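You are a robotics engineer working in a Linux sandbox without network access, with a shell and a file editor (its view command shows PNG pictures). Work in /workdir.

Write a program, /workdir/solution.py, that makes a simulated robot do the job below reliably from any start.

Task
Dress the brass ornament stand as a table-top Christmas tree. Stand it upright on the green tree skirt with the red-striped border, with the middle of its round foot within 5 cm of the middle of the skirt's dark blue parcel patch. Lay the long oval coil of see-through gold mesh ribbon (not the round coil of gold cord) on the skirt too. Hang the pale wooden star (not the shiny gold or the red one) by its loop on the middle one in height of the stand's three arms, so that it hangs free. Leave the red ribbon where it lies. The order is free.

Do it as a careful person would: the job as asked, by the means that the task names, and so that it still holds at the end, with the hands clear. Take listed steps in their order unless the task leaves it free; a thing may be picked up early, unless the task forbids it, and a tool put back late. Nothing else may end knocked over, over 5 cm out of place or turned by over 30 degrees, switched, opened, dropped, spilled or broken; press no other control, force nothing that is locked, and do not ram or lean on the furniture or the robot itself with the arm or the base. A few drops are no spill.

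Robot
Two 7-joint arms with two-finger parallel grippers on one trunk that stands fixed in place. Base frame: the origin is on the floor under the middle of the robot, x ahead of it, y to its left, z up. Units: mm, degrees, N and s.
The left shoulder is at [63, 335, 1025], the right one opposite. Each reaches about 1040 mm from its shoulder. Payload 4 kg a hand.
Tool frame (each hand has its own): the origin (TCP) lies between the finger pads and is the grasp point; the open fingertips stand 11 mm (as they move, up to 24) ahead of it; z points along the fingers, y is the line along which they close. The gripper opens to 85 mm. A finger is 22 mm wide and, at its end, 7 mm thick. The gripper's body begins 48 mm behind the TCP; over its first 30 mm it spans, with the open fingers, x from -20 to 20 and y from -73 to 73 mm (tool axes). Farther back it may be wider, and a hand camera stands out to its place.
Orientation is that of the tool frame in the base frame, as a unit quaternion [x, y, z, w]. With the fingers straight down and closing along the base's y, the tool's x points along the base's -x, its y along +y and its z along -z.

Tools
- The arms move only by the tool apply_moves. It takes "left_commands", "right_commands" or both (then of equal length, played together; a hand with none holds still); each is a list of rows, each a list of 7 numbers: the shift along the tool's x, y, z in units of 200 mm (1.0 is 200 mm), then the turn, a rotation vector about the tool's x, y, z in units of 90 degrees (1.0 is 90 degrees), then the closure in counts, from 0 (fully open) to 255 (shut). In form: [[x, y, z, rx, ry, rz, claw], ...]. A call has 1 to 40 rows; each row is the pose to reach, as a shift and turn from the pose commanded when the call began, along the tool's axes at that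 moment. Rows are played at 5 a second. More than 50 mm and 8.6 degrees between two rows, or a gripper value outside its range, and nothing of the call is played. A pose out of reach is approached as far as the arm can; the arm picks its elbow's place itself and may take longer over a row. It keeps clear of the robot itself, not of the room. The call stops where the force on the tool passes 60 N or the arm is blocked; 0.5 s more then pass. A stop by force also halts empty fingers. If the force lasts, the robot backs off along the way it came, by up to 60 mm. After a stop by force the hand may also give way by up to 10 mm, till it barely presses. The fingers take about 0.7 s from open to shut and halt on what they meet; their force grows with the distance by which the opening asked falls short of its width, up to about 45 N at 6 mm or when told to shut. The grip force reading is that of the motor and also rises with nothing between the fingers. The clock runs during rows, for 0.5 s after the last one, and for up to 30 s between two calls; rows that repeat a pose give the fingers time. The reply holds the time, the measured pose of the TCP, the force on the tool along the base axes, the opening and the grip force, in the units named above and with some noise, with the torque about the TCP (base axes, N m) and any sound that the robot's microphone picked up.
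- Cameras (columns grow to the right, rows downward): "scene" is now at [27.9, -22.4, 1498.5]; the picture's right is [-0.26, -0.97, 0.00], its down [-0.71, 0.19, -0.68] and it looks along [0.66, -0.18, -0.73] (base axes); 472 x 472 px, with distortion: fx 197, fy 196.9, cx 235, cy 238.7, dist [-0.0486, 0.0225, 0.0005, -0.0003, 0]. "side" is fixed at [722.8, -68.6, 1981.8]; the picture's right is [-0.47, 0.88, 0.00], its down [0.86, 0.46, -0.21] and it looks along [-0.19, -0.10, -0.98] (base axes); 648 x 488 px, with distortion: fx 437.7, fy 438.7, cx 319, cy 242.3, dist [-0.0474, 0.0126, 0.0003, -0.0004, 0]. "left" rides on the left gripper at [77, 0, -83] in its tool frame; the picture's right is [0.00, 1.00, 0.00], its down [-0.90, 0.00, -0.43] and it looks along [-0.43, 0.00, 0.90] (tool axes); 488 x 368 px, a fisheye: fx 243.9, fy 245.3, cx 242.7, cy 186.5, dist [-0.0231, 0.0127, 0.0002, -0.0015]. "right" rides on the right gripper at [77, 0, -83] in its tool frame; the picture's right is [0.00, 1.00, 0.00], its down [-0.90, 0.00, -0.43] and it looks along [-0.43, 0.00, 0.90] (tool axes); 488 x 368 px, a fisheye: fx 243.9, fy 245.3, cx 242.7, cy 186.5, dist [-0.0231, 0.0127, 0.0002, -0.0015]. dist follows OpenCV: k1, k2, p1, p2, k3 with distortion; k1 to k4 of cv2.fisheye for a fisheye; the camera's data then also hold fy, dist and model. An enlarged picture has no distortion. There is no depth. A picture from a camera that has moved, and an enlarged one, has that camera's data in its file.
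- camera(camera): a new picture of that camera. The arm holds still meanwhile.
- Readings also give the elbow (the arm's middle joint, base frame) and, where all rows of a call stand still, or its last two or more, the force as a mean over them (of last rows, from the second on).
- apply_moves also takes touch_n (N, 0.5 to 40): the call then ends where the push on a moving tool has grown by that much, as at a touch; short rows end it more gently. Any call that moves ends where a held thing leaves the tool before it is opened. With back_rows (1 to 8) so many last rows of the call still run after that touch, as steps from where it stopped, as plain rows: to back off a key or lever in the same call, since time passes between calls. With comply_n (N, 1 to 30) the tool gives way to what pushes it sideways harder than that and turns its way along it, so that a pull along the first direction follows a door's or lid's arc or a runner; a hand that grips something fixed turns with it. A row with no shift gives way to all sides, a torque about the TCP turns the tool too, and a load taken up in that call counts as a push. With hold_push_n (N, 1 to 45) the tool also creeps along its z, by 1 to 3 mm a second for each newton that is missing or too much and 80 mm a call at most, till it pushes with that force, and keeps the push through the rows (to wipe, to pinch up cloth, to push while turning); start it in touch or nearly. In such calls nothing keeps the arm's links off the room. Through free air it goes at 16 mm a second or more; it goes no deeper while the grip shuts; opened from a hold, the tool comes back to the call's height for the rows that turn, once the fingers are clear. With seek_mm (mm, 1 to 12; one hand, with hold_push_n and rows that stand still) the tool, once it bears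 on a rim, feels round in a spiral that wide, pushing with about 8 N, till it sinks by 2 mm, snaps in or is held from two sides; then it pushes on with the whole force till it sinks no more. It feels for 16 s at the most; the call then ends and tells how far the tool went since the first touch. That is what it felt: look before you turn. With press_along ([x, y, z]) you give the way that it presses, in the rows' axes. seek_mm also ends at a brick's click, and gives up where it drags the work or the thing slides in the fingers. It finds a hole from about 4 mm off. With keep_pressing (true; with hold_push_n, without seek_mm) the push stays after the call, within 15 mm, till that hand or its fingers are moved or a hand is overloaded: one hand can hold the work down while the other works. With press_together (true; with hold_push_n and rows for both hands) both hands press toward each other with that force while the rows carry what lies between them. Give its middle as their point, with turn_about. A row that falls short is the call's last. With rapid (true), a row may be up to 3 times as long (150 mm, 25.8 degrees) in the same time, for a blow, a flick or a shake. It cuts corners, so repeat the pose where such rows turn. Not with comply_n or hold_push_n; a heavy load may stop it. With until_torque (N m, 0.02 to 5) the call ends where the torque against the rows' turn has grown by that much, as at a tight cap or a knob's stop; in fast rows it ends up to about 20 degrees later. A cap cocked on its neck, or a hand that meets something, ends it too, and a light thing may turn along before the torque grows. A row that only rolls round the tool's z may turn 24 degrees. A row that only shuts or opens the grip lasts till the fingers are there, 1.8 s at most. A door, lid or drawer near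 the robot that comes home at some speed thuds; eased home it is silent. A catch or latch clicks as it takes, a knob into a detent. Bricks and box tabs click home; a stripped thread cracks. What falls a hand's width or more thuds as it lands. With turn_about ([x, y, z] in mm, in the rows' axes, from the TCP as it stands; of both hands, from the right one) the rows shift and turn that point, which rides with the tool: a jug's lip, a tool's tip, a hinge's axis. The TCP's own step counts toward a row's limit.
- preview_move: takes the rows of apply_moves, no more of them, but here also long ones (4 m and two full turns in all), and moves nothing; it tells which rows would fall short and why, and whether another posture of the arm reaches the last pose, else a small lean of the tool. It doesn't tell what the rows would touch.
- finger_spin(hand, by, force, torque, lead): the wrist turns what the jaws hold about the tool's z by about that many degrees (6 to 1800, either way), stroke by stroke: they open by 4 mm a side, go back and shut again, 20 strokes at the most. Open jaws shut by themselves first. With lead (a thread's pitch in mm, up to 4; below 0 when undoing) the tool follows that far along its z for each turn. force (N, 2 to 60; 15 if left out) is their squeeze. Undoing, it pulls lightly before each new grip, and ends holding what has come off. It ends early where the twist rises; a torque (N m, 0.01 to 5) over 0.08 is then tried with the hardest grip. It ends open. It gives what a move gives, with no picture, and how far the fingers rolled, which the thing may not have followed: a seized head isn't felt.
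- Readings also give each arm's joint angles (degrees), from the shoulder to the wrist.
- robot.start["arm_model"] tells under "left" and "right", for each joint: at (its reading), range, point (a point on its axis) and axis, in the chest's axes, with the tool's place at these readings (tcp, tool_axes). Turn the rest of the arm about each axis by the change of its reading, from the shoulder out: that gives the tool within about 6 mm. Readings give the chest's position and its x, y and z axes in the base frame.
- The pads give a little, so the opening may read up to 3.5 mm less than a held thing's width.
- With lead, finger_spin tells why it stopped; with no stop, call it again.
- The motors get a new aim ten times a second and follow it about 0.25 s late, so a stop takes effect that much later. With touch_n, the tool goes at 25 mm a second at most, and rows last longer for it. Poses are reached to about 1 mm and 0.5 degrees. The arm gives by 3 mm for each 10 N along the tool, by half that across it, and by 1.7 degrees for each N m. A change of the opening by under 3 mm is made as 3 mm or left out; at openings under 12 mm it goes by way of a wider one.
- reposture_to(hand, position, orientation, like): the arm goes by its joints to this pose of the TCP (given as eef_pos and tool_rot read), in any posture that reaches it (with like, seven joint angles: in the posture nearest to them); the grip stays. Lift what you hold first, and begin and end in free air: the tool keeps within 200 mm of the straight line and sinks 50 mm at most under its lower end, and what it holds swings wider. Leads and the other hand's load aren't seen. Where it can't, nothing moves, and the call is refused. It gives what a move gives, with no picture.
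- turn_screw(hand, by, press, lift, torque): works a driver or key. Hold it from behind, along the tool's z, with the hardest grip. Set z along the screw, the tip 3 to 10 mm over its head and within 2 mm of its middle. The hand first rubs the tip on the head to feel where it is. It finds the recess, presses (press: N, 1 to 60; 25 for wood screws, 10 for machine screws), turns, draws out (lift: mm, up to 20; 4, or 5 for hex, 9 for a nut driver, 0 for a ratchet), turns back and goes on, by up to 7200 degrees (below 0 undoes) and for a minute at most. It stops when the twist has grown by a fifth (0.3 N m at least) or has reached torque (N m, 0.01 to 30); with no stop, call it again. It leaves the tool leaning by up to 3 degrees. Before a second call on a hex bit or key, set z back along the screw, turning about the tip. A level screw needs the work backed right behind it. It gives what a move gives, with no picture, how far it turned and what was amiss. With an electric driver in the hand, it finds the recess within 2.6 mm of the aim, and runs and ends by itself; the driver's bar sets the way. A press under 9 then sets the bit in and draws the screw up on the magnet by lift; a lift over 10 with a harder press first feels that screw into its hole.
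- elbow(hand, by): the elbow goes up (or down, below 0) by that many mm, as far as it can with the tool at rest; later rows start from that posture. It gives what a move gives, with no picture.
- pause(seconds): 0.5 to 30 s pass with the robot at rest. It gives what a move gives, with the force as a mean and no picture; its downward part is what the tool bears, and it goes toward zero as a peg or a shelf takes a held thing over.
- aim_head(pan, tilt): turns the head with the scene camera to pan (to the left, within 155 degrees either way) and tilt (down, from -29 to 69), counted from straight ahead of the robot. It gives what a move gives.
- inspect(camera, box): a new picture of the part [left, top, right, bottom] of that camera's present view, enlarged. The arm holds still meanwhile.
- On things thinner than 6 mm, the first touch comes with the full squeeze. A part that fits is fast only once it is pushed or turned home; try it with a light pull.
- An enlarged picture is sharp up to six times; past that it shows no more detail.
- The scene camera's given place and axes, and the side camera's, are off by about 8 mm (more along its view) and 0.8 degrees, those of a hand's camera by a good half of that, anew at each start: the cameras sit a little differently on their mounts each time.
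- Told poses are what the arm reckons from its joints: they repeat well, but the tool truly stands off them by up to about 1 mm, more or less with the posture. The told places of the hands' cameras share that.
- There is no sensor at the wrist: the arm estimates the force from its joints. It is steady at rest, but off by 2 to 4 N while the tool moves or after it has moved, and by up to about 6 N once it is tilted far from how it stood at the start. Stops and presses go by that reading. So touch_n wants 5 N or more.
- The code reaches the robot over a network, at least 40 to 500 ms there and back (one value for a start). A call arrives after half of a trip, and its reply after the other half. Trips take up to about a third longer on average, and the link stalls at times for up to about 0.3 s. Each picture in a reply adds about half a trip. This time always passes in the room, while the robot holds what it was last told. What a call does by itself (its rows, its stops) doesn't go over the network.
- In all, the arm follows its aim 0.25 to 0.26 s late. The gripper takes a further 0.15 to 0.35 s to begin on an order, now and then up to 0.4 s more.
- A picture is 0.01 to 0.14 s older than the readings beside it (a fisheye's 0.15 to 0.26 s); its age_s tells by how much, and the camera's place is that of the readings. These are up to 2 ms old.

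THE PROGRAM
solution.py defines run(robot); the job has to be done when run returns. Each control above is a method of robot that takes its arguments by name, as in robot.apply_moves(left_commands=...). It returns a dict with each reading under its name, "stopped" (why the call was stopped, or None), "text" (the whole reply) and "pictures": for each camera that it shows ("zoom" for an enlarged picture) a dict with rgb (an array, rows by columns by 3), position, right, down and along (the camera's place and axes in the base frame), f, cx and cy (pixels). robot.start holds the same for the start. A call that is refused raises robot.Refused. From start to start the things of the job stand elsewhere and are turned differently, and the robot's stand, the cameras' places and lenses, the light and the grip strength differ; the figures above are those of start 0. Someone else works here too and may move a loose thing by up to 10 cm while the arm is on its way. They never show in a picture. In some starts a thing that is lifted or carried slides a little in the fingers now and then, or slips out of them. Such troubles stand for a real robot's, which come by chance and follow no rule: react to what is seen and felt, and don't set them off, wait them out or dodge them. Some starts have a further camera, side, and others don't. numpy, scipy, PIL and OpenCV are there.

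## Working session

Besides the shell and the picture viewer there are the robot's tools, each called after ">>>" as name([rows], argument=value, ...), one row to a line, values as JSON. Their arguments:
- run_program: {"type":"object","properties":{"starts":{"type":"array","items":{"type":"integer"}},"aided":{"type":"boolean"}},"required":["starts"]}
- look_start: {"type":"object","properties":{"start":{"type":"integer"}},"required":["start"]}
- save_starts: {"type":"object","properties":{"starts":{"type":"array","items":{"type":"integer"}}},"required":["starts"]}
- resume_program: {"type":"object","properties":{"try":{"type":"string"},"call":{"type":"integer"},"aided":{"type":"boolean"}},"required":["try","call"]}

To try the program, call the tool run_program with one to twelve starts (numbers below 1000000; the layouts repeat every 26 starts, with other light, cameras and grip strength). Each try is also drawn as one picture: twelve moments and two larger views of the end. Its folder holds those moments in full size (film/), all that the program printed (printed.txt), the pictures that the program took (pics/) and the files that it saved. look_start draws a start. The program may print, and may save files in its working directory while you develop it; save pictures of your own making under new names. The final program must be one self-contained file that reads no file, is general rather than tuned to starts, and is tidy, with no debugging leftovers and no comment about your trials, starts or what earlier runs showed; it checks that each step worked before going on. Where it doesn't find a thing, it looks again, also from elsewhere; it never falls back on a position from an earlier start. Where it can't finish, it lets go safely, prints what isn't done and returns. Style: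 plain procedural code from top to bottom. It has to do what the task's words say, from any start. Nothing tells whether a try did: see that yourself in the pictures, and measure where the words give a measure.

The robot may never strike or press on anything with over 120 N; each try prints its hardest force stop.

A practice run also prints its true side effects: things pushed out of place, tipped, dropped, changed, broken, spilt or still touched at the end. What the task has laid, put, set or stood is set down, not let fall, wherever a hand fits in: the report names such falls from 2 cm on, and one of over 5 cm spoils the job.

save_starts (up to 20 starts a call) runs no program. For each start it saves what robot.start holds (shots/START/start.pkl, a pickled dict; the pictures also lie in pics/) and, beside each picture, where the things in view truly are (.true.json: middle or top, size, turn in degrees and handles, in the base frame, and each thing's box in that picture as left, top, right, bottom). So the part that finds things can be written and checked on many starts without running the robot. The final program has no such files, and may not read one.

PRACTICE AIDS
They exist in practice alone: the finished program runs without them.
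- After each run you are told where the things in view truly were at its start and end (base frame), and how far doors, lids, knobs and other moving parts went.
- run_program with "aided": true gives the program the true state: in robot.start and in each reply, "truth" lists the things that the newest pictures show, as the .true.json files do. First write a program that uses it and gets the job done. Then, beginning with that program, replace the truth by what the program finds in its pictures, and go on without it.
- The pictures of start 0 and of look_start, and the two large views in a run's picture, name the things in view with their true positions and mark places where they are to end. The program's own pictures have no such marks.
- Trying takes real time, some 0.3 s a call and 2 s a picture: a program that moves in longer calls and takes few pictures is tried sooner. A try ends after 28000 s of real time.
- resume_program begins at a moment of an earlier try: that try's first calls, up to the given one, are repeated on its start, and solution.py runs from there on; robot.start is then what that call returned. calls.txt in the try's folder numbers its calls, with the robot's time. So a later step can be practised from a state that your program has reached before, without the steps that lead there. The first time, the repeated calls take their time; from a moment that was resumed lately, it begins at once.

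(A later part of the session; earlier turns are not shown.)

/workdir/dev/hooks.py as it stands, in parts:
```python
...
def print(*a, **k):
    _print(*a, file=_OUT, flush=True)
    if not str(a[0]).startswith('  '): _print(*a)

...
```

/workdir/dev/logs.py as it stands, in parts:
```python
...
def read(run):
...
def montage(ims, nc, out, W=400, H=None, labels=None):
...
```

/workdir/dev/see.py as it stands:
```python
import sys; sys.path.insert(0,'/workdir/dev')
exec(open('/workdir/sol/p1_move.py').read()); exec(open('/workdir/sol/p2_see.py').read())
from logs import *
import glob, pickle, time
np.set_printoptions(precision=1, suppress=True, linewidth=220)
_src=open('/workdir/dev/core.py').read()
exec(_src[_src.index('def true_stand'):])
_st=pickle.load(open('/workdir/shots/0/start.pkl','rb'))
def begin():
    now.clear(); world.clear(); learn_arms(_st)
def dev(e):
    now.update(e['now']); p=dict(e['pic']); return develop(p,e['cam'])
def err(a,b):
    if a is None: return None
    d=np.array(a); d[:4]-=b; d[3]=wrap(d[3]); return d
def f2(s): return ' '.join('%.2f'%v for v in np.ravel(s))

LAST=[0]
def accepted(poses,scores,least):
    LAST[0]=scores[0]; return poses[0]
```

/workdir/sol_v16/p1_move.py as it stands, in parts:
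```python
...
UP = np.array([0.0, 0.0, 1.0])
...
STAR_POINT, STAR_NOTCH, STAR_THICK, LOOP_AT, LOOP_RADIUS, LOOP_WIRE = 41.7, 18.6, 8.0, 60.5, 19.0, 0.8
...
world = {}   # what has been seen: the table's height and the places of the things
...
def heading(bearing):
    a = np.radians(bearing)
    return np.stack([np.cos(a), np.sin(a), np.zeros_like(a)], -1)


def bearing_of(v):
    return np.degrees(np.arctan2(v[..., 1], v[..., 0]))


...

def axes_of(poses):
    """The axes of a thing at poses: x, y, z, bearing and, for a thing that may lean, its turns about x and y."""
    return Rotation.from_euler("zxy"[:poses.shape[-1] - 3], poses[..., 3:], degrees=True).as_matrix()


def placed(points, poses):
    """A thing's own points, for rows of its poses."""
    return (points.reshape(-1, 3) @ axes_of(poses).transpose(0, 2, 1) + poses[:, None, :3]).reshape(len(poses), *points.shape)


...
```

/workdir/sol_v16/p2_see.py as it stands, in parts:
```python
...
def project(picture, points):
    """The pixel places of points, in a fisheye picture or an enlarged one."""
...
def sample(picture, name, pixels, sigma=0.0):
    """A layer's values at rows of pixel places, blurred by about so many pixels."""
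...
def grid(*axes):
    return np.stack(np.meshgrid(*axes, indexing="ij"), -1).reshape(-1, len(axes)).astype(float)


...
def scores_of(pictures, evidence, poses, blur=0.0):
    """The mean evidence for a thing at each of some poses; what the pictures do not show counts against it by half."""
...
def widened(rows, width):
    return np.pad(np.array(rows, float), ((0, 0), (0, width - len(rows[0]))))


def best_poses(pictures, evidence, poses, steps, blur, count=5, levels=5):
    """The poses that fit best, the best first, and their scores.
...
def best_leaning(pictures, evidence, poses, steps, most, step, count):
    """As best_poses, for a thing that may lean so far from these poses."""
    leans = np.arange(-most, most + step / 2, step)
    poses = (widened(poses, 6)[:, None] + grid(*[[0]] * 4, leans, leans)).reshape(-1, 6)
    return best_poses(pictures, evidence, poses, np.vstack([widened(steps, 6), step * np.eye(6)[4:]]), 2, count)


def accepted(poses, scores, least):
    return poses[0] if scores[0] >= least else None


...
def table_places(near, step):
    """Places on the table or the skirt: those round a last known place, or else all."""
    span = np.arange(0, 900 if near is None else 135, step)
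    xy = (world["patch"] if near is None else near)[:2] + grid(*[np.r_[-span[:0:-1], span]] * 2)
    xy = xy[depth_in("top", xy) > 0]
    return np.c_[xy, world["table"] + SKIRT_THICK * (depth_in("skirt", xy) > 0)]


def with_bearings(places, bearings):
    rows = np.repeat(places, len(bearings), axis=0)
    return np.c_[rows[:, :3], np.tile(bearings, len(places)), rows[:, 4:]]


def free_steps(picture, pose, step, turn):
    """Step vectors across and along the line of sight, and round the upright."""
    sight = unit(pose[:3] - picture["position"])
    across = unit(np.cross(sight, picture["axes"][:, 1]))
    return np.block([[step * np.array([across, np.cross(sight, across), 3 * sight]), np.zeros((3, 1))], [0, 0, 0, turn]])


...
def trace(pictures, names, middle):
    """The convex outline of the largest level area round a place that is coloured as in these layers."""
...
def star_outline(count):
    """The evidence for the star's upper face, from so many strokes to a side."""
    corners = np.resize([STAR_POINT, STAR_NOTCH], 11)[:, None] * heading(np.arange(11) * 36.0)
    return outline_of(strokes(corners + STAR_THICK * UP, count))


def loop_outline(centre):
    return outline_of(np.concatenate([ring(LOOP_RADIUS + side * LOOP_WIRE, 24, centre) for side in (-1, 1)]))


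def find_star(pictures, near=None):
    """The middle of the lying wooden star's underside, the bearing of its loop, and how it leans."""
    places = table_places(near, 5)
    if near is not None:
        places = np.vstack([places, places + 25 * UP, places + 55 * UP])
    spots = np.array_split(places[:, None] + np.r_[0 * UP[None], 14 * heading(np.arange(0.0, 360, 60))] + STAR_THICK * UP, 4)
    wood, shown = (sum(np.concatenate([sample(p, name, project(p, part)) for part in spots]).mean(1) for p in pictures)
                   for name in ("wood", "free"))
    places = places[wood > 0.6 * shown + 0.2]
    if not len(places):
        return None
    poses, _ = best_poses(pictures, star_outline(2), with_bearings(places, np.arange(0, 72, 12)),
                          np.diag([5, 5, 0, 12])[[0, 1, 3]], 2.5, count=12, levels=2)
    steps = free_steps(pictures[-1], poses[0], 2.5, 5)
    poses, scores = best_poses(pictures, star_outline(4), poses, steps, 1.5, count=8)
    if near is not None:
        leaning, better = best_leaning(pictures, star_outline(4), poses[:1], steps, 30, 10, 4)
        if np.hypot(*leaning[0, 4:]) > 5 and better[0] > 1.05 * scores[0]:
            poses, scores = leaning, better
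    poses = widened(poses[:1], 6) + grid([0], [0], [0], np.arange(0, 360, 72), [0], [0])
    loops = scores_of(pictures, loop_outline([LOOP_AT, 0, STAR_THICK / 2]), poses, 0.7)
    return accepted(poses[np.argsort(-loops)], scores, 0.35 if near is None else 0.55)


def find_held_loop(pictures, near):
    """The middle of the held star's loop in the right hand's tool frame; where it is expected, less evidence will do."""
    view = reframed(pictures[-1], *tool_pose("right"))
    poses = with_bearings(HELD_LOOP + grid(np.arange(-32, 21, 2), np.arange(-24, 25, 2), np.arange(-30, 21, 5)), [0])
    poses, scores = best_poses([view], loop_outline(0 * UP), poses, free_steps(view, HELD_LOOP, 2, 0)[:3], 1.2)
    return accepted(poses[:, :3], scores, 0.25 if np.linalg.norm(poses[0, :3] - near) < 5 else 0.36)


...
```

>>> run_program(starts=[133,135,136,137,141,123], aided=true)

```text
start 133: the program ran to its end; ended at 478 s after 276 calls; force stops 0; side effects: none; picture: runs/034_start133/film.png
truly, at the start (base frame, mm): brass ornament stand middle [580.0, -359.0, 952.0], turned 32.0 degrees; tree skirt middle [676.0, 66.0, 766.0], its own corners [[529.0, -86.0, 771.0], [530.0, -85.0, 776.0], [529.0, -86.0, 762.0], [529.0, -86.0, 767.0]], 26% lying open; gold wired mesh ribbon middle [658.0, 382.0, 792.0], its own corners [[519.0, 375.0, 760.0], [519.0, 375.0, 823.0], [681.0, 442.0, 823.0], [681.0, 442.0, 760.0]], 14% lying open; wooden star ornament middle [380.0, -103.0, 764.0], turned -180.0 degrees; middle arm of the stand top [536.0, -312.0, 1022.0], turned -123.0 degrees
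truly, at the end (base frame, mm): brass ornament stand middle [665.0, 150.0, 962.0], turned 144.0 degrees; tree skirt middle [676.0, 66.0, 766.0], its own corners [[530.0, -85.0, 771.0], [531.0, -85.0, 776.0], [530.0, -85.0, 762.0], [530.0, -85.0, 767.0]], 26% lying open; gold wired mesh ribbon middle [518.0, 91.0, 806.0], its own corners [[586.0, -33.0, 771.0], [587.0, -32.0, 834.0], [444.0, 76.0, 841.0], [438.0, 75.0, 778.0]], 17% lying open; wooden star ornament middle [639.0, 91.0, 978.0], turned 170.0 degrees; middle arm of the stand top [638.0, 91.0, 1032.0], turned -11.0 degrees; gold cord garland middle [464.0, 648.0, 765.0]; red ribbon middle [596.0, 481.0, 762.0], its own corners [[825.0, 513.0, 767.0], [825.0, 450.0, 767.0], [363.0, 450.0, 762.0], [363.0, 512.0, 762.0]], 38% lying open
truly, parts that move: right back drawer slides from 0 (shut) to 320 (open) mm: 0 at the start, 0 to 0 on the way, 0 at the end; middle back drawer slides from 0 (shut) to 320 (open) mm: 0 at the start, 0 to 0 on the way, 0 at the end
cpu 73 s

start 135: the program ran to its end; ended at 486 s after 261 calls; force stops 0; side effects: none; picture: runs/034_start135/film.png
truly, at the start (base frame, mm): brass ornament stand middle [617.0, -277.0, 952.0], turned 88.0 degrees; tree skirt middle [726.0, 65.0, 766.0], its own corners [[579.0, -86.0, 771.0], [580.0, -86.0, 776.0], [579.0, -86.0, 762.0], [579.0, -86.0, 767.0]], 26% lying open; gold wired mesh ribbon middle [708.0, 381.0, 792.0], its own corners [[570.0, 375.0, 760.0], [570.0, 375.0, 823.0], [731.0, 442.0, 823.0], [731.0, 442.0, 760.0]], 14% lying open; wooden star ornament middle [430.0, -103.0, 764.0], turned 180.0 degrees; middle arm of the stand top [554.0, -287.0, 1022.0], turned -67.0 degrees
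truly, at the end (base frame, mm): brass ornament stand middle [720.0, 148.0, 962.0], turned 145.0 degrees; tree skirt middle [726.0, 65.0, 766.0], its own corners [[579.0, -86.0, 771.0], [580.0, -86.0, 776.0], [579.0, -86.0, 762.0], [579.0, -86.0, 767.0]], 26% lying open; gold wired mesh ribbon middle [563.0, 100.0, 808.0], its own corners [[602.0, -30.0, 789.0], [617.0, -21.0, 849.0], [488.0, 88.0, 841.0], [490.0, 91.0, 778.0]], 18% lying open; wooden star ornament middle [575.0, 10.0, 779.0], turned -131.0 degrees; middle arm of the stand top [693.0, 90.0, 1032.0], turned -10.0 degrees; gold cord garland middle [514.0, 647.0, 765.0]; red ribbon middle [646.0, 481.0, 762.0], its own corners [[875.0, 512.0, 767.0], [875.0, 449.0, 767.0], [413.0, 449.0, 762.0], [413.0, 512.0, 762.0]], 38% lying open
truly, parts that move: right back drawer slides from 0 (shut) to 320 (open) mm: 0 at the start, 0 to 0 on the way, 0 at the end; middle back drawer slides from 0 (shut) to 320 (open) mm: 0 at the start, 0 to 0 on the way, 0 at the end
Not done: the wooden star does not hang on the middle arm
cpu 82 s

start 136: the program ran to its end; ended at 596 s after 277 calls; force stops 0; side effects: none; picture: runs/034_start136/film.png
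truly, at the start (base frame, mm): brass ornament stand middle [527.0, -433.0, 952.0], turned 60.0 degrees; tree skirt middle [776.0, 65.0, 766.0], its own corners [[629.0, -86.0, 771.0], [630.0, -86.0, 776.0], [629.0, -86.0, 762.0], [629.0, -86.0, 767.0]], 26% lying open; gold wired mesh ribbon middle [758.0, 381.0, 792.0], its own corners [[620.0, 375.0, 760.0], [620.0, 375.0, 823.0], [781.0, 442.0, 823.0], [781.0, 442.0, 760.0]], 14% lying open; wooden star ornament middle [480.0, -103.0, 764.0], turned 180.0 degrees; middle arm of the stand top [466.0, -412.0, 1022.0], turned -95.0 degrees
truly, at the end (base frame, mm): brass ornament stand middle [775.0, 153.0, 962.0], turned 141.0 degrees; tree skirt middle [776.0, 65.0, 766.0], its own corners [[629.0, -86.0, 771.0], [630.0, -86.0, 776.0], [629.0, -86.0, 762.0], [629.0, -86.0, 767.0]], 26% lying open; gold wired mesh ribbon middle [617.0, 109.0, 808.0], its own corners [[646.0, -19.0, 790.0], [663.0, -11.0, 850.0], [545.0, 99.0, 841.0], [551.0, 102.0, 778.0]], 18% lying open; wooden star ornament middle [614.0, 36.0, 779.0], turned -142.0 degrees; middle arm of the stand top [744.0, 96.0, 1032.0], turned -14.0 degrees; gold cord garland middle [564.0, 647.0, 765.0]; red ribbon middle [696.0, 481.0, 762.0], its own corners [[925.0, 512.0, 767.0], [925.0, 449.0, 767.0], [463.0, 449.0, 762.0], [463.0, 512.0, 762.0]], 38% lying open
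truly, parts that move: right back drawer slides from 0 (shut) to 320 (open) mm: 0 at the start, 0 to 0 on the way, 0 at the end; middle back drawer slides from 0 (shut) to 320 (open) mm: 0 at the start, 0 to 0 on the way, 0 at the end
Not done: the wooden star does not hang on the middle arm
cpu 81 s

start 137: the program ran to its end; ended at 492 s after 261 calls; force stops 0; side effects: none; picture: runs/034_start137/film.png
truly, at the start (base frame, mm): brass ornament stand middle [660.0, -374.0, 952.0], turned -6.0 degrees; tree skirt middle [726.0, 65.0, 766.0], its own corners [[579.0, -86.0, 771.0], [580.0, -86.0, 776.0], [579.0, -86.0, 762.0], [579.0, -86.0, 767.0]], 26% lying open; gold wired mesh ribbon middle [708.0, 381.0, 792.0], its own corners [[570.0, 375.0, 760.0], [570.0, 375.0, 823.0], [731.0, 442.0, 823.0], [731.0, 442.0, 760.0]], 14% lying open; wooden star ornament middle [430.0, -103.0, 764.0], turned 180.0 degrees; middle arm of the stand top [655.0, -309.0, 1022.0], turned -161.0 degrees
truly, at the end (base frame, mm): brass ornament stand middle [719.0, 146.0, 962.0], turned 133.0 degrees; tree skirt middle [726.0, 65.0, 766.0], its own corners [[579.0, -86.0, 771.0], [580.0, -86.0, 776.0], [579.0, -86.0, 762.0], [579.0, -86.0, 767.0]], 26% lying open; gold wired mesh ribbon middle [570.0, 108.0, 805.0], its own corners [[625.0, -21.0, 771.0], [626.0, -21.0, 834.0], [488.0, 100.0, 841.0], [489.0, 101.0, 778.0]], 15% lying open; wooden star ornament middle [743.0, 21.0, 803.0], turned 164.0 degrees; middle arm of the stand top [681.0, 94.0, 1032.0], turned -22.0 degrees; gold cord garland middle [514.0, 647.0, 765.0]; red ribbon middle [646.0, 481.0, 762.0], its own corners [[875.0, 512.0, 767.0], [875.0, 449.0, 767.0],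 [413.0, 449.0, 762.0], [413.0, 512.0, 762.0]], 38% lying open
truly, parts that move: right back drawer slides from 0 (shut) to 320 (open) mm: 0 at the start, 0 to 0 on the way, 0 at the end; middle back drawer slides from 0 (shut) to 320 (open) mm: 0 at the start, 0 to 0 on the way, 0 at the end
Not done: the wooden star does not hang on the middle arm
cpu 79 s

start 141: the program ran to its end; ended at 564 s after 293 calls; force stops 0; side effects: none; picture: runs/034_start141/film.png
truly, at the start (base frame, mm): brass ornament stand middle [511.0, -528.0, 952.0], turned -155.0 degrees; tree skirt middle [776.0, -35.0, 766.0], its own corners [[629.0, -186.0, 771.0], [630.0, -186.0, 776.0], [629.0, -186.0, 762.0], [629.0, -186.0, 767.0]], 26% lying open; gold wired mesh ribbon middle [758.0, 281.0, 792.0], its own corners [[620.0, 275.0, 760.0], [620.0, 275.0, 823.0], [781.0, 342.0, 823.0], [781.0, 342.0, 760.0]], 14% lying open; wooden star ornament middle [480.0, -203.0, 764.0], turned 180.0 degrees; middle arm of the stand top [548.0, -581.0, 1022.0], turned 50.0 degrees
truly, at the end (base frame, mm): brass ornament stand middle [772.0, 52.0, 962.0], turned 150.0 degrees; tree skirt middle [776.0, -35.0, 766.0], its own corners [[629.0, -186.0, 771.0], [630.0, -186.0, 776.0], [629.0, -186.0, 762.0], [629.0, -186.0, 767.0]], 26% lying open; gold wired mesh ribbon middle [608.0, -4.0, 809.0], its own corners [[673.0, -136.0, 783.0], [654.0, -138.0, 842.0], [540.0, -5.0, 827.0], [561.0, 15.0, 775.0]], 16% lying open; wooden star ornament middle [655.0, -104.0, 778.0], turned -83.0 degrees; middle arm of the stand top [751.0, -9.0, 1032.0], turned -5.0 degrees; gold cord garland middle [564.0, 547.0, 765.0]; red ribbon middle [696.0, 381.0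, 762.0], its own corners [[925.0, 412.0, 767.0], [925.0, 349.0, 767.0], [463.0, 349.0, 762.0], [463.0, 412.0, 762.0]], 38% lying open
truly, parts that move: right back drawer slides from 0 (shut) to 320 (open) mm: 0 at the start, 0 to 0 on the way, 0 at the end; middle back drawer slides from 0 (shut) to 320 (open) mm: 0 at the start, 0 to 0 on the way, 0 at the end
Not done: the wooden star does not hang on the middle arm
cpu 79 s

start 123: the program ran to its end; ended at 505 s after 280 calls; force stops 0; side effects: none; picture: runs/034_start123/film.png
truly, at the start (base frame, mm): brass ornament stand middle [559.0, -397.0, 952.0], turned 34.0 degrees; tree skirt middle [776.0, 65.0, 766.0], its own corners [[629.0, -86.0, 771.0], [630.0, -86.0, 776.0], [629.0, -86.0, 762.0], [629.0, -86.0, 767.0]], 26% lying open; gold wired mesh ribbon middle [758.0, 381.0, 792.0], its own corners [[620.0, 375.0, 760.0], [620.0, 375.0, 823.0], [781.0, 442.0, 823.0], [781.0, 442.0, 760.0]], 14% lying open; wooden star ornament middle [480.0, -103.0, 764.0], turned 180.0 degrees; middle arm of the stand top [514.0, -351.0, 1022.0], turned -121.0 degrees
truly, at the end (base frame, mm): brass ornament stand middle [767.0, 142.0, 962.0], turned 136.0 degrees; tree skirt middle [776.0, 65.0, 766.0], its own corners [[629.0, -86.0, 771.0], [630.0, -86.0, 776.0], [629.0, -86.0, 762.0], [629.0, -86.0, 767.0]], 26% lying open; gold wired mesh ribbon middle [607.0, 121.0, 808.0], its own corners [[648.0, -8.0, 785.0], [665.0, -1.0, 845.0], [529.0, 112.0, 841.0], [532.0, 114.0, 778.0]], 17% lying open; wooden star ornament middle [617.0, 7.0, 780.0], turned -130.0 degrees; middle arm of the stand top [732.0, 88.0, 1032.0], turned -19.0 degrees; gold cord garland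 middle [564.0, 647.0, 765.0]; red ribbon middle [696.0, 481.0, 762.0], its own corners [[925.0, 512.0, 767.0], [925.0, 449.0, 767.0], [463.0, 449.0, 762.0], [463.0, 512.0, 762.0]], 38% lying open
truly, parts that move: right back drawer slides from 0 (shut) to 320 (open) mm: 0 at the start, 0 to 0 on the way, 0 at the end; middle back drawer slides from 0 (shut) to 320 (open) mm: 0 at the start, 0 to 0 on the way, 0 at the end
Not done: the wooden star does not hang on the middle arm
cpu 82 s
```

```bash
cd /workdir && for s in 135 137 141; do echo == $s; awk '/!! dropped/{f=1} /> lay_ribbon/{f=0} f' runs/034_start$s/trace.txt | grep -v "repost\|apply_" | cut -c1-150 | head -24; grep -B4 '!! dropped' runs/034_start$s/trace.txt | grep TRUE | cut -c1-150; done
cat > dev/v18.py <<'E'
exec(open('/workdir/dev/see.py').read())
ims=[]
for run in sys.argv[1:]:
    L=read(run); k=max(i for i,e in enumerate(L) if 'thread_loop' in e['tag'] and i<[j for j,x in enumerate(L) if 'star_hangs' in x['tag']][0])
    E=[e for e in L[k+1:] if 'locate' in e['tag'] and 'hang_star' in e['tag']][:4]
    ims+=[e['pic']['rgb'] for e in E]
montage(ims,4,'hov',W=400)
E
python3 dev/v18.py runs/034_start135 runs/034_start136 runs/034_start137 runs/034_start141 runs/034_start123
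```

```text
== 135
  !! dropped
  < thread_loop None t180
  < thread_star False t180
  > star_hangs 
    @ find_hung_star [-10.7 -10.1 102.9   8.2] 0.25 REJECTED err 
    @ find_hung_star [-3.3 12.8 92.4  7.9] 0.28 REJECTED err 
    @ find_hung_star [-7.4 16.4 78.4  8.2] 0.25 REJECTED err 
  < star_hangs False t193
  > locate right star 
    @ find_star [700.1 122.9 802.9 338.3   6.2  -1.9] 0.22 REJECTED err [  84.7  111.9   46.9 -107.7]
    @ find_star [ 530.9 -637.5  762.6  126.5    0.     0. ] 0.36 ok err [ -84.5 -648.6    6.6   40.5]
    @ find_star [ 520.2 -644.3  797.2  271.1   -9.4  -10.3] 0.27 REJECTED err [ -95.2 -655.3   41.2 -174.9]
    @ find_star [ 530.7 -646.5  770.6  123.7   -3.1   19.1] 0.27 REJECTED err [ -84.7 -657.5   14.6   37.7]
    @ find_star [ 531.5 -641.1  761.3  270.3    0.     0. ] 0.34 REJECTED err [ -83.9 -652.2    5.3 -175.7]
    @ find_star [ 453.3 -650.2  753.3  341.5   -7.2  -23.8] 0.28 REJECTED err [-162.1 -661.2   -2.7 -104.5]
    @ find_star [ 534.6 -619.4  773.6  128.2    0.     0. ] 0.36 ok err [ -80.8 -630.5   17.6   42.2]
    @ find_star [ 415.7 -556.6  812.6   30.4    4.4  -26.2] 0.29 REJECTED err [-199.7 -567.7   56.6  -55.6]
    @ find_star [ 431.8 -520.4  817.   318.2   12.2    0.9] 0.30 REJECTED err [-183.6 -531.4   61.  -127.8]
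  < locate False t260
  > star_hangs 
    @ find_hung_star [ -9. -15.  15. -12.] 0.00 REJECTED err 
    @ find_hung_star [-5.7  9.4 88.3  7.5] 0.26 REJECTED err 
    @ find_hung_star [-10.2  16.2  75.6   9.6] 0.29 REJECTED err 
  < star_hangs False t277
      ## TRUE 110 wooden star ornament [683.0, 37.0, 995.0] -> [617.0, 34.0, 812.0] -4.0 72
== 137
  !! dropped
  < thread_loop None t196
  < thread_star False t196
  > star_hangs 
    @ find_hung_star [ -3.6  -4.5  92.6 -14.6] 0.28 REJECTED err 
    @ find_hung_star [ -1.    2.2  56.1 -18.4] 0.28 REJECTED err 
    @ find_hung_star [-5.4 -6.5 66.9 17.4] 0.36 REJECTED err 
  < star_hangs False t210
  > locate right star 
    @ find_star [732.8  43.6 764.2 177.8  -5.3  -4.7] 0.38 REJECTED err [-16.5   0.5  20.2 -76.2]
    @ find_star [1248.1  453.7  766.6  142.9    0.     0. ] 0.32 REJECTED err [ 498.7  410.6   22.6 -111.1]
    @ find_star [767.8 137.2 774.7   2.9  -4.4  -3.1] 0.26 REJECTED err [ 18.5  94.   30.7 108.9]
    @ find_star [734.4  44.1 761.8 320.7  -7.5  -5. ] 0.41 REJECTED err [-15.    1.   17.8  66.7]
    @ find_star [ 386.  -210.9  752.2  180.1    0.     0. ] 0.30 REJECTED err [-363.4 -254.     8.2  -73.9]
    @ find_star [ 531.2 -622.7  771.8   52.8    0.     0. ] 0.38 ok err [-218.1 -665.8   27.8  158.8]
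    @ find_star [ 407.8 -544.7  782.   177.3    5.9    2.5] 0.24 REJECTED err [-341.6 -587.8   38.   -76.7]
    @ find_star [ 401.3 -512.3  778.2  179.5    0.     0. ] 0.27 REJECTED err [-348.  -555.4   34.2  -74.5]
  < locate False t286
  > star_hangs 
    @ find_hung_star [ -9. -15.  15. -12.] 0.00 REJECTED err 
    @ find_hung_star [ -2.7   1.6  54.6 -20.2] 0.26 REJECTED err 
    @ find_hung_star [-2.4 -6.  72.  16.7] 0.30 REJECTED err 
  < star_hangs False t303
  < hang_star False t303
      ## TRUE 118 wooden star ornament [663.0, 50.0, 996.0] -> [743.0, 21.0, 803.0] 164.0 113
== 141
  !! dropped
  < thread_loop None t227
  < thread_star False t227
  > star_hangs 
    @ find_hung_star [ -8.5 -11.9 108.9   3.9] 0.30 REJECTED err 
    @ find_hung_star [ -9.1 -12.  107.8   4.3] 0.29 REJECTED err 
    @ find_hung_star [11.9 -4.9 36.9 11.4] 0.25 REJECTED err 
  < star_hangs False t236
  > locate right star 
    @ find_star [703.9  10.2 798.9 257.    0.    0. ] 0.24 REJECTED err [ 46.1 100.2  42.9 170. ]
    @ find_star [ 477.9 -733.5  763.4  124.4    0.     0. ] 0.36 ok err [-179.9 -643.5    7.4   37.4]
    @ find_star [ 493.6 -744.8  772.9  268.8    7.5   17.5] 0.25 REJECTED err [-164.2 -654.8   16.9 -178.2]
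    @ find_star [ 596.3 -775.7  773.8  305.5  -34.4    1.2] 0.30 REJECTED err [ -61.5 -685.7   17.8 -141.5]
    @ find_star [ 572.9 -735.6  764.1   51.5    0.     0. ] 0.32 REJECTED err [ -84.9 -645.6    8.1  -35.5]
    @ find_star [ 442.3 -632.7  770.   324.3    0.     0. ] 0.27 REJECTED err [-215.5 -542.7   14.  -122.7]
    @ find_star [ 483.7 -731.   760.7  125.4    0.     0. ] 0.37 ok err [-174.1 -641.     4.7   38.4]
    @ find_star [ 436.1 -607.2  753.8  257.   -19.4    0.9] 0.31 REJECTED err [-221.7 -517.2   -2.2  170. ]
    @ find_star [ 435.2 -668.4  779.9  109.2    5.    17.5] 0.25 REJECTED err [-222.6 -578.4   23.9   22.2]
  < locate False t315
  > star_hangs 
    @ find_hung_star [ -9. -15.  15. -12.] 0.00 REJECTED err 
    @ find_hung_star [ -9. -15.  15. -12.] 0.00 REJECTED err 
    @ find_hung_star [-4.  18.4 75.8 10.7] 0.23 REJECTED err 
  < star_hangs False t331
      ## TRUE 135 wooden star ornament [746.0, -67.0, 995.0] -> [659.0, -67.0, 812.0] -3.0 72
```

View /workdir/view/hov.png

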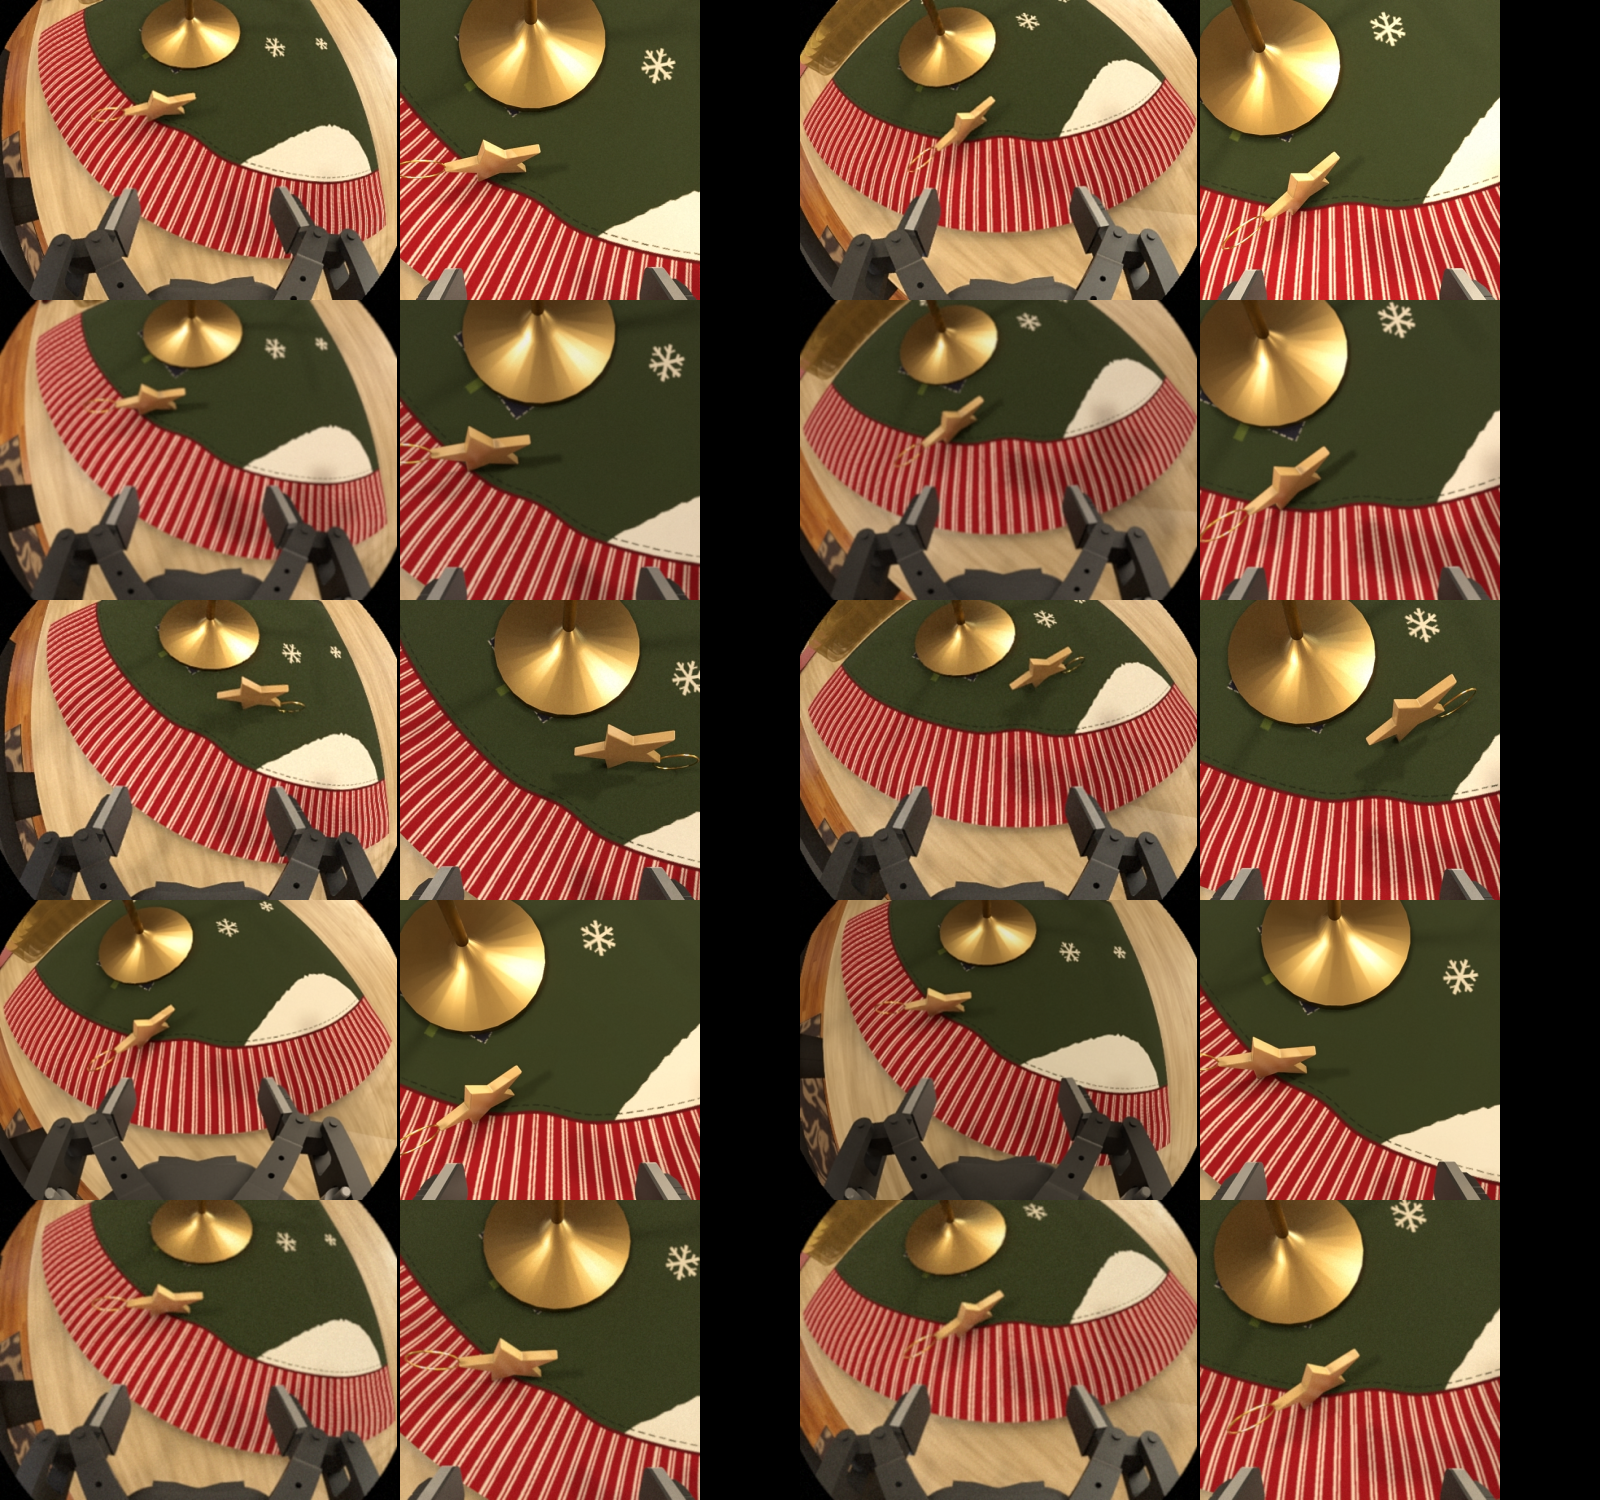

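```bash
cd /workdir && cat > dev/slips.py <<'E'
import re,glob
n=0; seen=set()
for f in sorted(glob.glob('runs/*/trace.txt')):
    if f.startswith('runs/034'): continue
    L=open(f).read().split('\n'); op=85; t0=None; s=f.split('start')[1].split('/')[0]; had=False
    for i,l in enumerate(L):
        m=re.match(r'\s+#(\d+) t(\d+) (\S+) r p(\[.*?\]) q(\[.*?\]) F(\[.*?\]) o([\d.]+)/(\d+) (.*)',l)
        if not m: continue
        o=float(m[7]); g=int(m[8])
        if 60<o<82 and g>10 and not 60<op<82: t0=int(m[2]); p0=m[4]; had=True
        if 60<op<82 and o<55 and t0 is not None:
            nxt=[x.strip()[8:] for x in L[i-1:i+30] if 'TRUE' in x and 'star' in x][:3]
            print(f[5:-10],'slip at',m[1],m[3],'dt',int(m[2])-t0,p0,'->',m[4],o,m[9][:40],'|',nxt[-1][-50:] if nxt else '')
        op=o
    if had: seen.add(s)
print(len(seen))
E
python3 dev/slips.py; grep -h -m1 find_star runs/03[03]_*/trace.txt runs/025_*/trace.txt | awk '{for(i=1;i<=NF;i++) if($i=="ok"||$i=="REJECTED") printf "%s ", $(i-1)}'
```

```text
012_start27 slip at 102 apply_ dt 2 [430, -162, 778] -> [430, -162, 841] 54.1 stopped in row 7 (right hand): the held  | -352.0, 902.0] -> [651.0, -371.0, 927.0] -112.0 55
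012_start34 slip at 81 apply_ dt 2 [430, -62, 778] -> [431, -63, 850] 7.2 stopped in row 8 (right hand): the held  |  -110.0, 855.0] -> [373.0, -28.0, 894.0] 138.0 117
012_start36 slip at 85 apply_ dt 3 [431, -113, 778] -> [430, -111, 870] 53.2 stopped in row 10 (right hand): the held | 166.0, 857.0] -> [502.0, -401.0, 1052.0] -162.0 98
013_start27 slip at 105 repost dt 12 [426, -181, 775] -> [626, -207, 948] 25.2 stopped (right hand): the held thing lef | , -265.0, 772.0] -> [611.0, -263.0, 772.0] 1.0 100
015_start63 slip at 87 repost dt 14 [478, -183, 776] -> [745, -112, 980] 38.0 stopped (right hand): the held thing lef | , -159.0, 977.0] -> [715.0, -85.0, 799.0] 94.0 110
018_start63 slip at 122 repost dt 6 [478, -182, 776] -> [630, -602, 974] 43.9 stopped (right hand): the held thing lef |  -204.0, 859.0] -> [648.0, -603.0, 764.0] 152.0 90
018_start63 slip at 139 repost dt 4 [656, -582, 776] -> [672, -545, 1021] 0.0   | 562.0, 979.0] -> [639.0, -438.0, 968.0] -140.0 109
030_start129 slip at 122 repost dt 6 [428, -133, 775] -> [613, -214, 878] 0.0   | -156.0, 859.0] -> [627.0, -237.0, 877.0] -162.0 82
63
0.80 0.65 0.48 0.58 0.63 0.76 0.69 0.73 0.45 0.57 0.58 0.74 0.80 0.70 0.62 0.54 0.61 0.59 0.67 0.53 0.52 0.63 0.74 0.70 0.70 0.71 0.60 0.50 0.73 0.60 0.48 0.68 0.52 0.60 0.65 0.73 
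```

```bash
cd /workdir && python3 - <<'E'
p='sol/p1_move.py'; s=open(p).read()
a=s.index('def axes_of'); b=s.index('def placed')
s=s[:a]+'''def axes_of(poses):
    """The axes of a thing at poses: x, y, z, bearing and, for a thing that may lean, a level rotation vector (x, y)."""
    rot = Rotation.from_rotvec(poses[..., 3:4] * UP, degrees=True)
    if poses.shape[-1] > 4:
        rot = Rotation.from_rotvec(poses[..., 4:] @ np.eye(2, 3), degrees=True) * rot
    return rot.as_matrix()


'''+s[b:]
open(p,'w').write(s)
p='sol/p2_see.py'; s=open(p).read()
a=s.index('def find_star('); b=s.index('def find_held_loop')
s=s[:a]+'''def wooden(pictures, places, radius):
    """Those of some places round which the pictures show the colour of wood."""
    spots = np.array_split(places[:, None] + np.r_[0 * UP[None], radius * heading(np.arange(0.0, 360, 60))] + STAR_THICK * UP, 4)
    wood, shown = (sum(np.concatenate([sample(p, name, project(p, part)) for part in spots]).mean(1) for p in pictures)
                   for name in ("wood", "free"))
    return places[wood > min(0.6 * shown + 0.2, key=np.size) if False else wood > 0.6 * shown + 0.2]


def best_upright_stars(pictures, places):
    """The poses that fit best for a star that stands on its edge, with its face toward the camera."""
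    facing = bearing_of(pictures[0]["position"] - places.mean(0)) + np.arange(-75, 76, 15)
    leans = np.vstack([tilt * heading(facing + 90)[:, :2] for tilt in (55, 80)])
    poses = (widened(with_bearings(places, np.arange(0, 72, 12)), 6)[:, None] + np.pad(leans, ((0, 0), (4, 0)))).reshape(-1, 6)
    steps = np.vstack([widened(free_steps(pictures[-1], places.mean(0), 4, 12), 6), 14 * np.eye(6)[4:]])
    poses, _ = best_poses(pictures[-1:], star_outline(2), poses, steps, 2.5, count=12, levels=2)
    return best_poses(pictures, star_outline(4), poses, steps / 2, 1.5, count=4)


def find_star(pictures, near=None):
    """The middle of the wooden star's underside, the bearing of its loop, and how it leans."""
    ground = table_places(near, 5)
    places = wooden(pictures, ground if near is None else np.vstack([ground, ground + 25 * UP, ground + 55 * UP]), 14)
    if not len(places):
        return None
    poses, _ = best_poses(pictures, star_outline(2), with_bearings(places, np.arange(0, 72, 12)),
                          np.diag([5, 5, 0, 12])[[0, 1, 3]], 2.5, count=12, levels=2)
    steps = free_steps(pictures[-1], poses[0], 2.5, 5)
    poses, scores = best_poses(pictures, star_outline(4), poses, steps, 1.5, count=8)
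    if near is not None:
        leaning, better = best_leaning(pictures, star_outline(4), poses[:1], steps, 30, 10, 4)
        if np.hypot(*leaning[0, 4:]) > 5 and better[0] > 1.05 * scores[0]:
            poses, scores = leaning, better
    if near is not None and scores[0] < 0.75:
        upright, better = best_upright_stars(pictures, wooden(pictures, ground + 28 * UP, 5))
        if better[0] > 1.05 * scores[0]:
            poses, scores = upright, better
    poses = widened(poses[:1], 6) + grid([0], [0], [0], np.arange(0, 360, 72), [0], [0])
    loops = scores_of(pictures, loop_outline([LOOP_AT, 0, STAR_THICK / 2]), poses, 0.7)
    return accepted(poses[np.argsort(-loops)], scores, 0.35 if near is None else 0.55)


'''.replace("places[wood > min(0.6 * shown + 0.2, key=np.size) if False else wood > 0.6 * shown + 0.2]","places[wood > 0.6 * shown + 0.2]")+s[b:]
open(p,'w').write(s)
E
cat > dev/v19.py <<'E'
exec(open('/workdir/dev/see.py').read())
ims=[]
for run in sys.argv[1:]:
    L=read(run); begin(); j=[j for j,x in enumerate(L) if 'star_hangs' in x['tag']][0]
    for e in L[:8]: dev(e)
    E=[e for e in L[j:] if 'locate' in e['tag'] and 'hang_star' in e['tag']][:4]
    for k in (0,2):
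        world.update(E[k]['world']); P=[dev(e) for e in E[k:k+2]]; t=time.time()
        s=find_star(P,world['star']); T=E[k]['truth']['wooden star ornament']
        print(run[5:],s,'%.2f'%LAST[0],'centre',placed(np.array([[23.,0,4]]),s[None])[0,0] if s is not None else '',T['centre'],T['tilt'],'%.1fs'%(time.time()-t))
        im=P[1]['rgb'].copy()
        if s is not None:
            corners = np.resize([STAR_POINT, STAR_NOTCH], 11)[:, None] * heading(np.arange(11) * 36.0)+8*UP
            for pts in (corners,[LOOP_AT,0,4]+19*heading(np.arange(0,361,30.))):
                cv2.polylines(im,[np.int32(np.round(project(P[1],placed(pts,s[None])[0])))],False,(0,0,255),1)
        ims.append(im)
montage(ims,4,'hov',W=400)
E
python3 dev/v19.py runs/034_start135 runs/034_start136 runs/034_start137 runs/034_start141 runs/034_start123 runs/034_start133
```

```text
034_start135 [606.3  38.4 802.8  51.8 -45.8  75.9] 0.50 centre [606.   47.7 781.4] [617.0, 34.0, 812.0] 72 1.2s
034_start135 None 0.50 centre  [617.0, 34.0, 812.0] 72 0.0s
034_start136 [809.7 126.2 812.8  13.1  36.6  74.2] 0.43 centre [821.8 136.5 795.6] [659.0, 53.0, 812.0] 72 1.3s
034_start136 None 0.43 centre  [659.0, 53.0, 812.0] 72 0.0s
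034_start137 [723.4  31.5 811.2 320.6  86.3 -25.4] 1.02 centre [742.6  21.7 802.2] [743.0, 21.0, 803.0] 113 1.3s
034_start137 None 1.02 centre  [743.0, 21.0, 803.0] 113 0.0s
034_start141 None 1.02 centre  [659.0, -67.0, 812.0] 72 0.0s
034_start141 [680.  -64.1 803.7 159.   89.9  -4.5] 0.88 centre [657.9 -67.  810.8] [659.0, -67.0, 812.0] 72 1.3s
034_start123 [652.3  42.9 798.8  53.2 -42.8  73.1] 0.43 centre [652.9  53.6 778. ] [656.0, 35.0, 812.0] 72 1.3s
034_start123 [678.7  35.  796.8 149.8  87.1 -18.3] 0.56 centre [656.6  35.7 804.1] [656.0, 35.0, 812.0] 72 1.2s
034_start133 [701.  -20.2 770.   20.7   0.    0. ] 0.89 centre [722.5 -12.1 774. ] [723.0, -13.0, 774.0] 90 0.7s
034_start133 [701.  -20.2 770.1  20.8   0.    0. ] 1.21 centre [722.5 -12.1 774.1] [723.0, -13.0, 774.0] 90 0.6s
```

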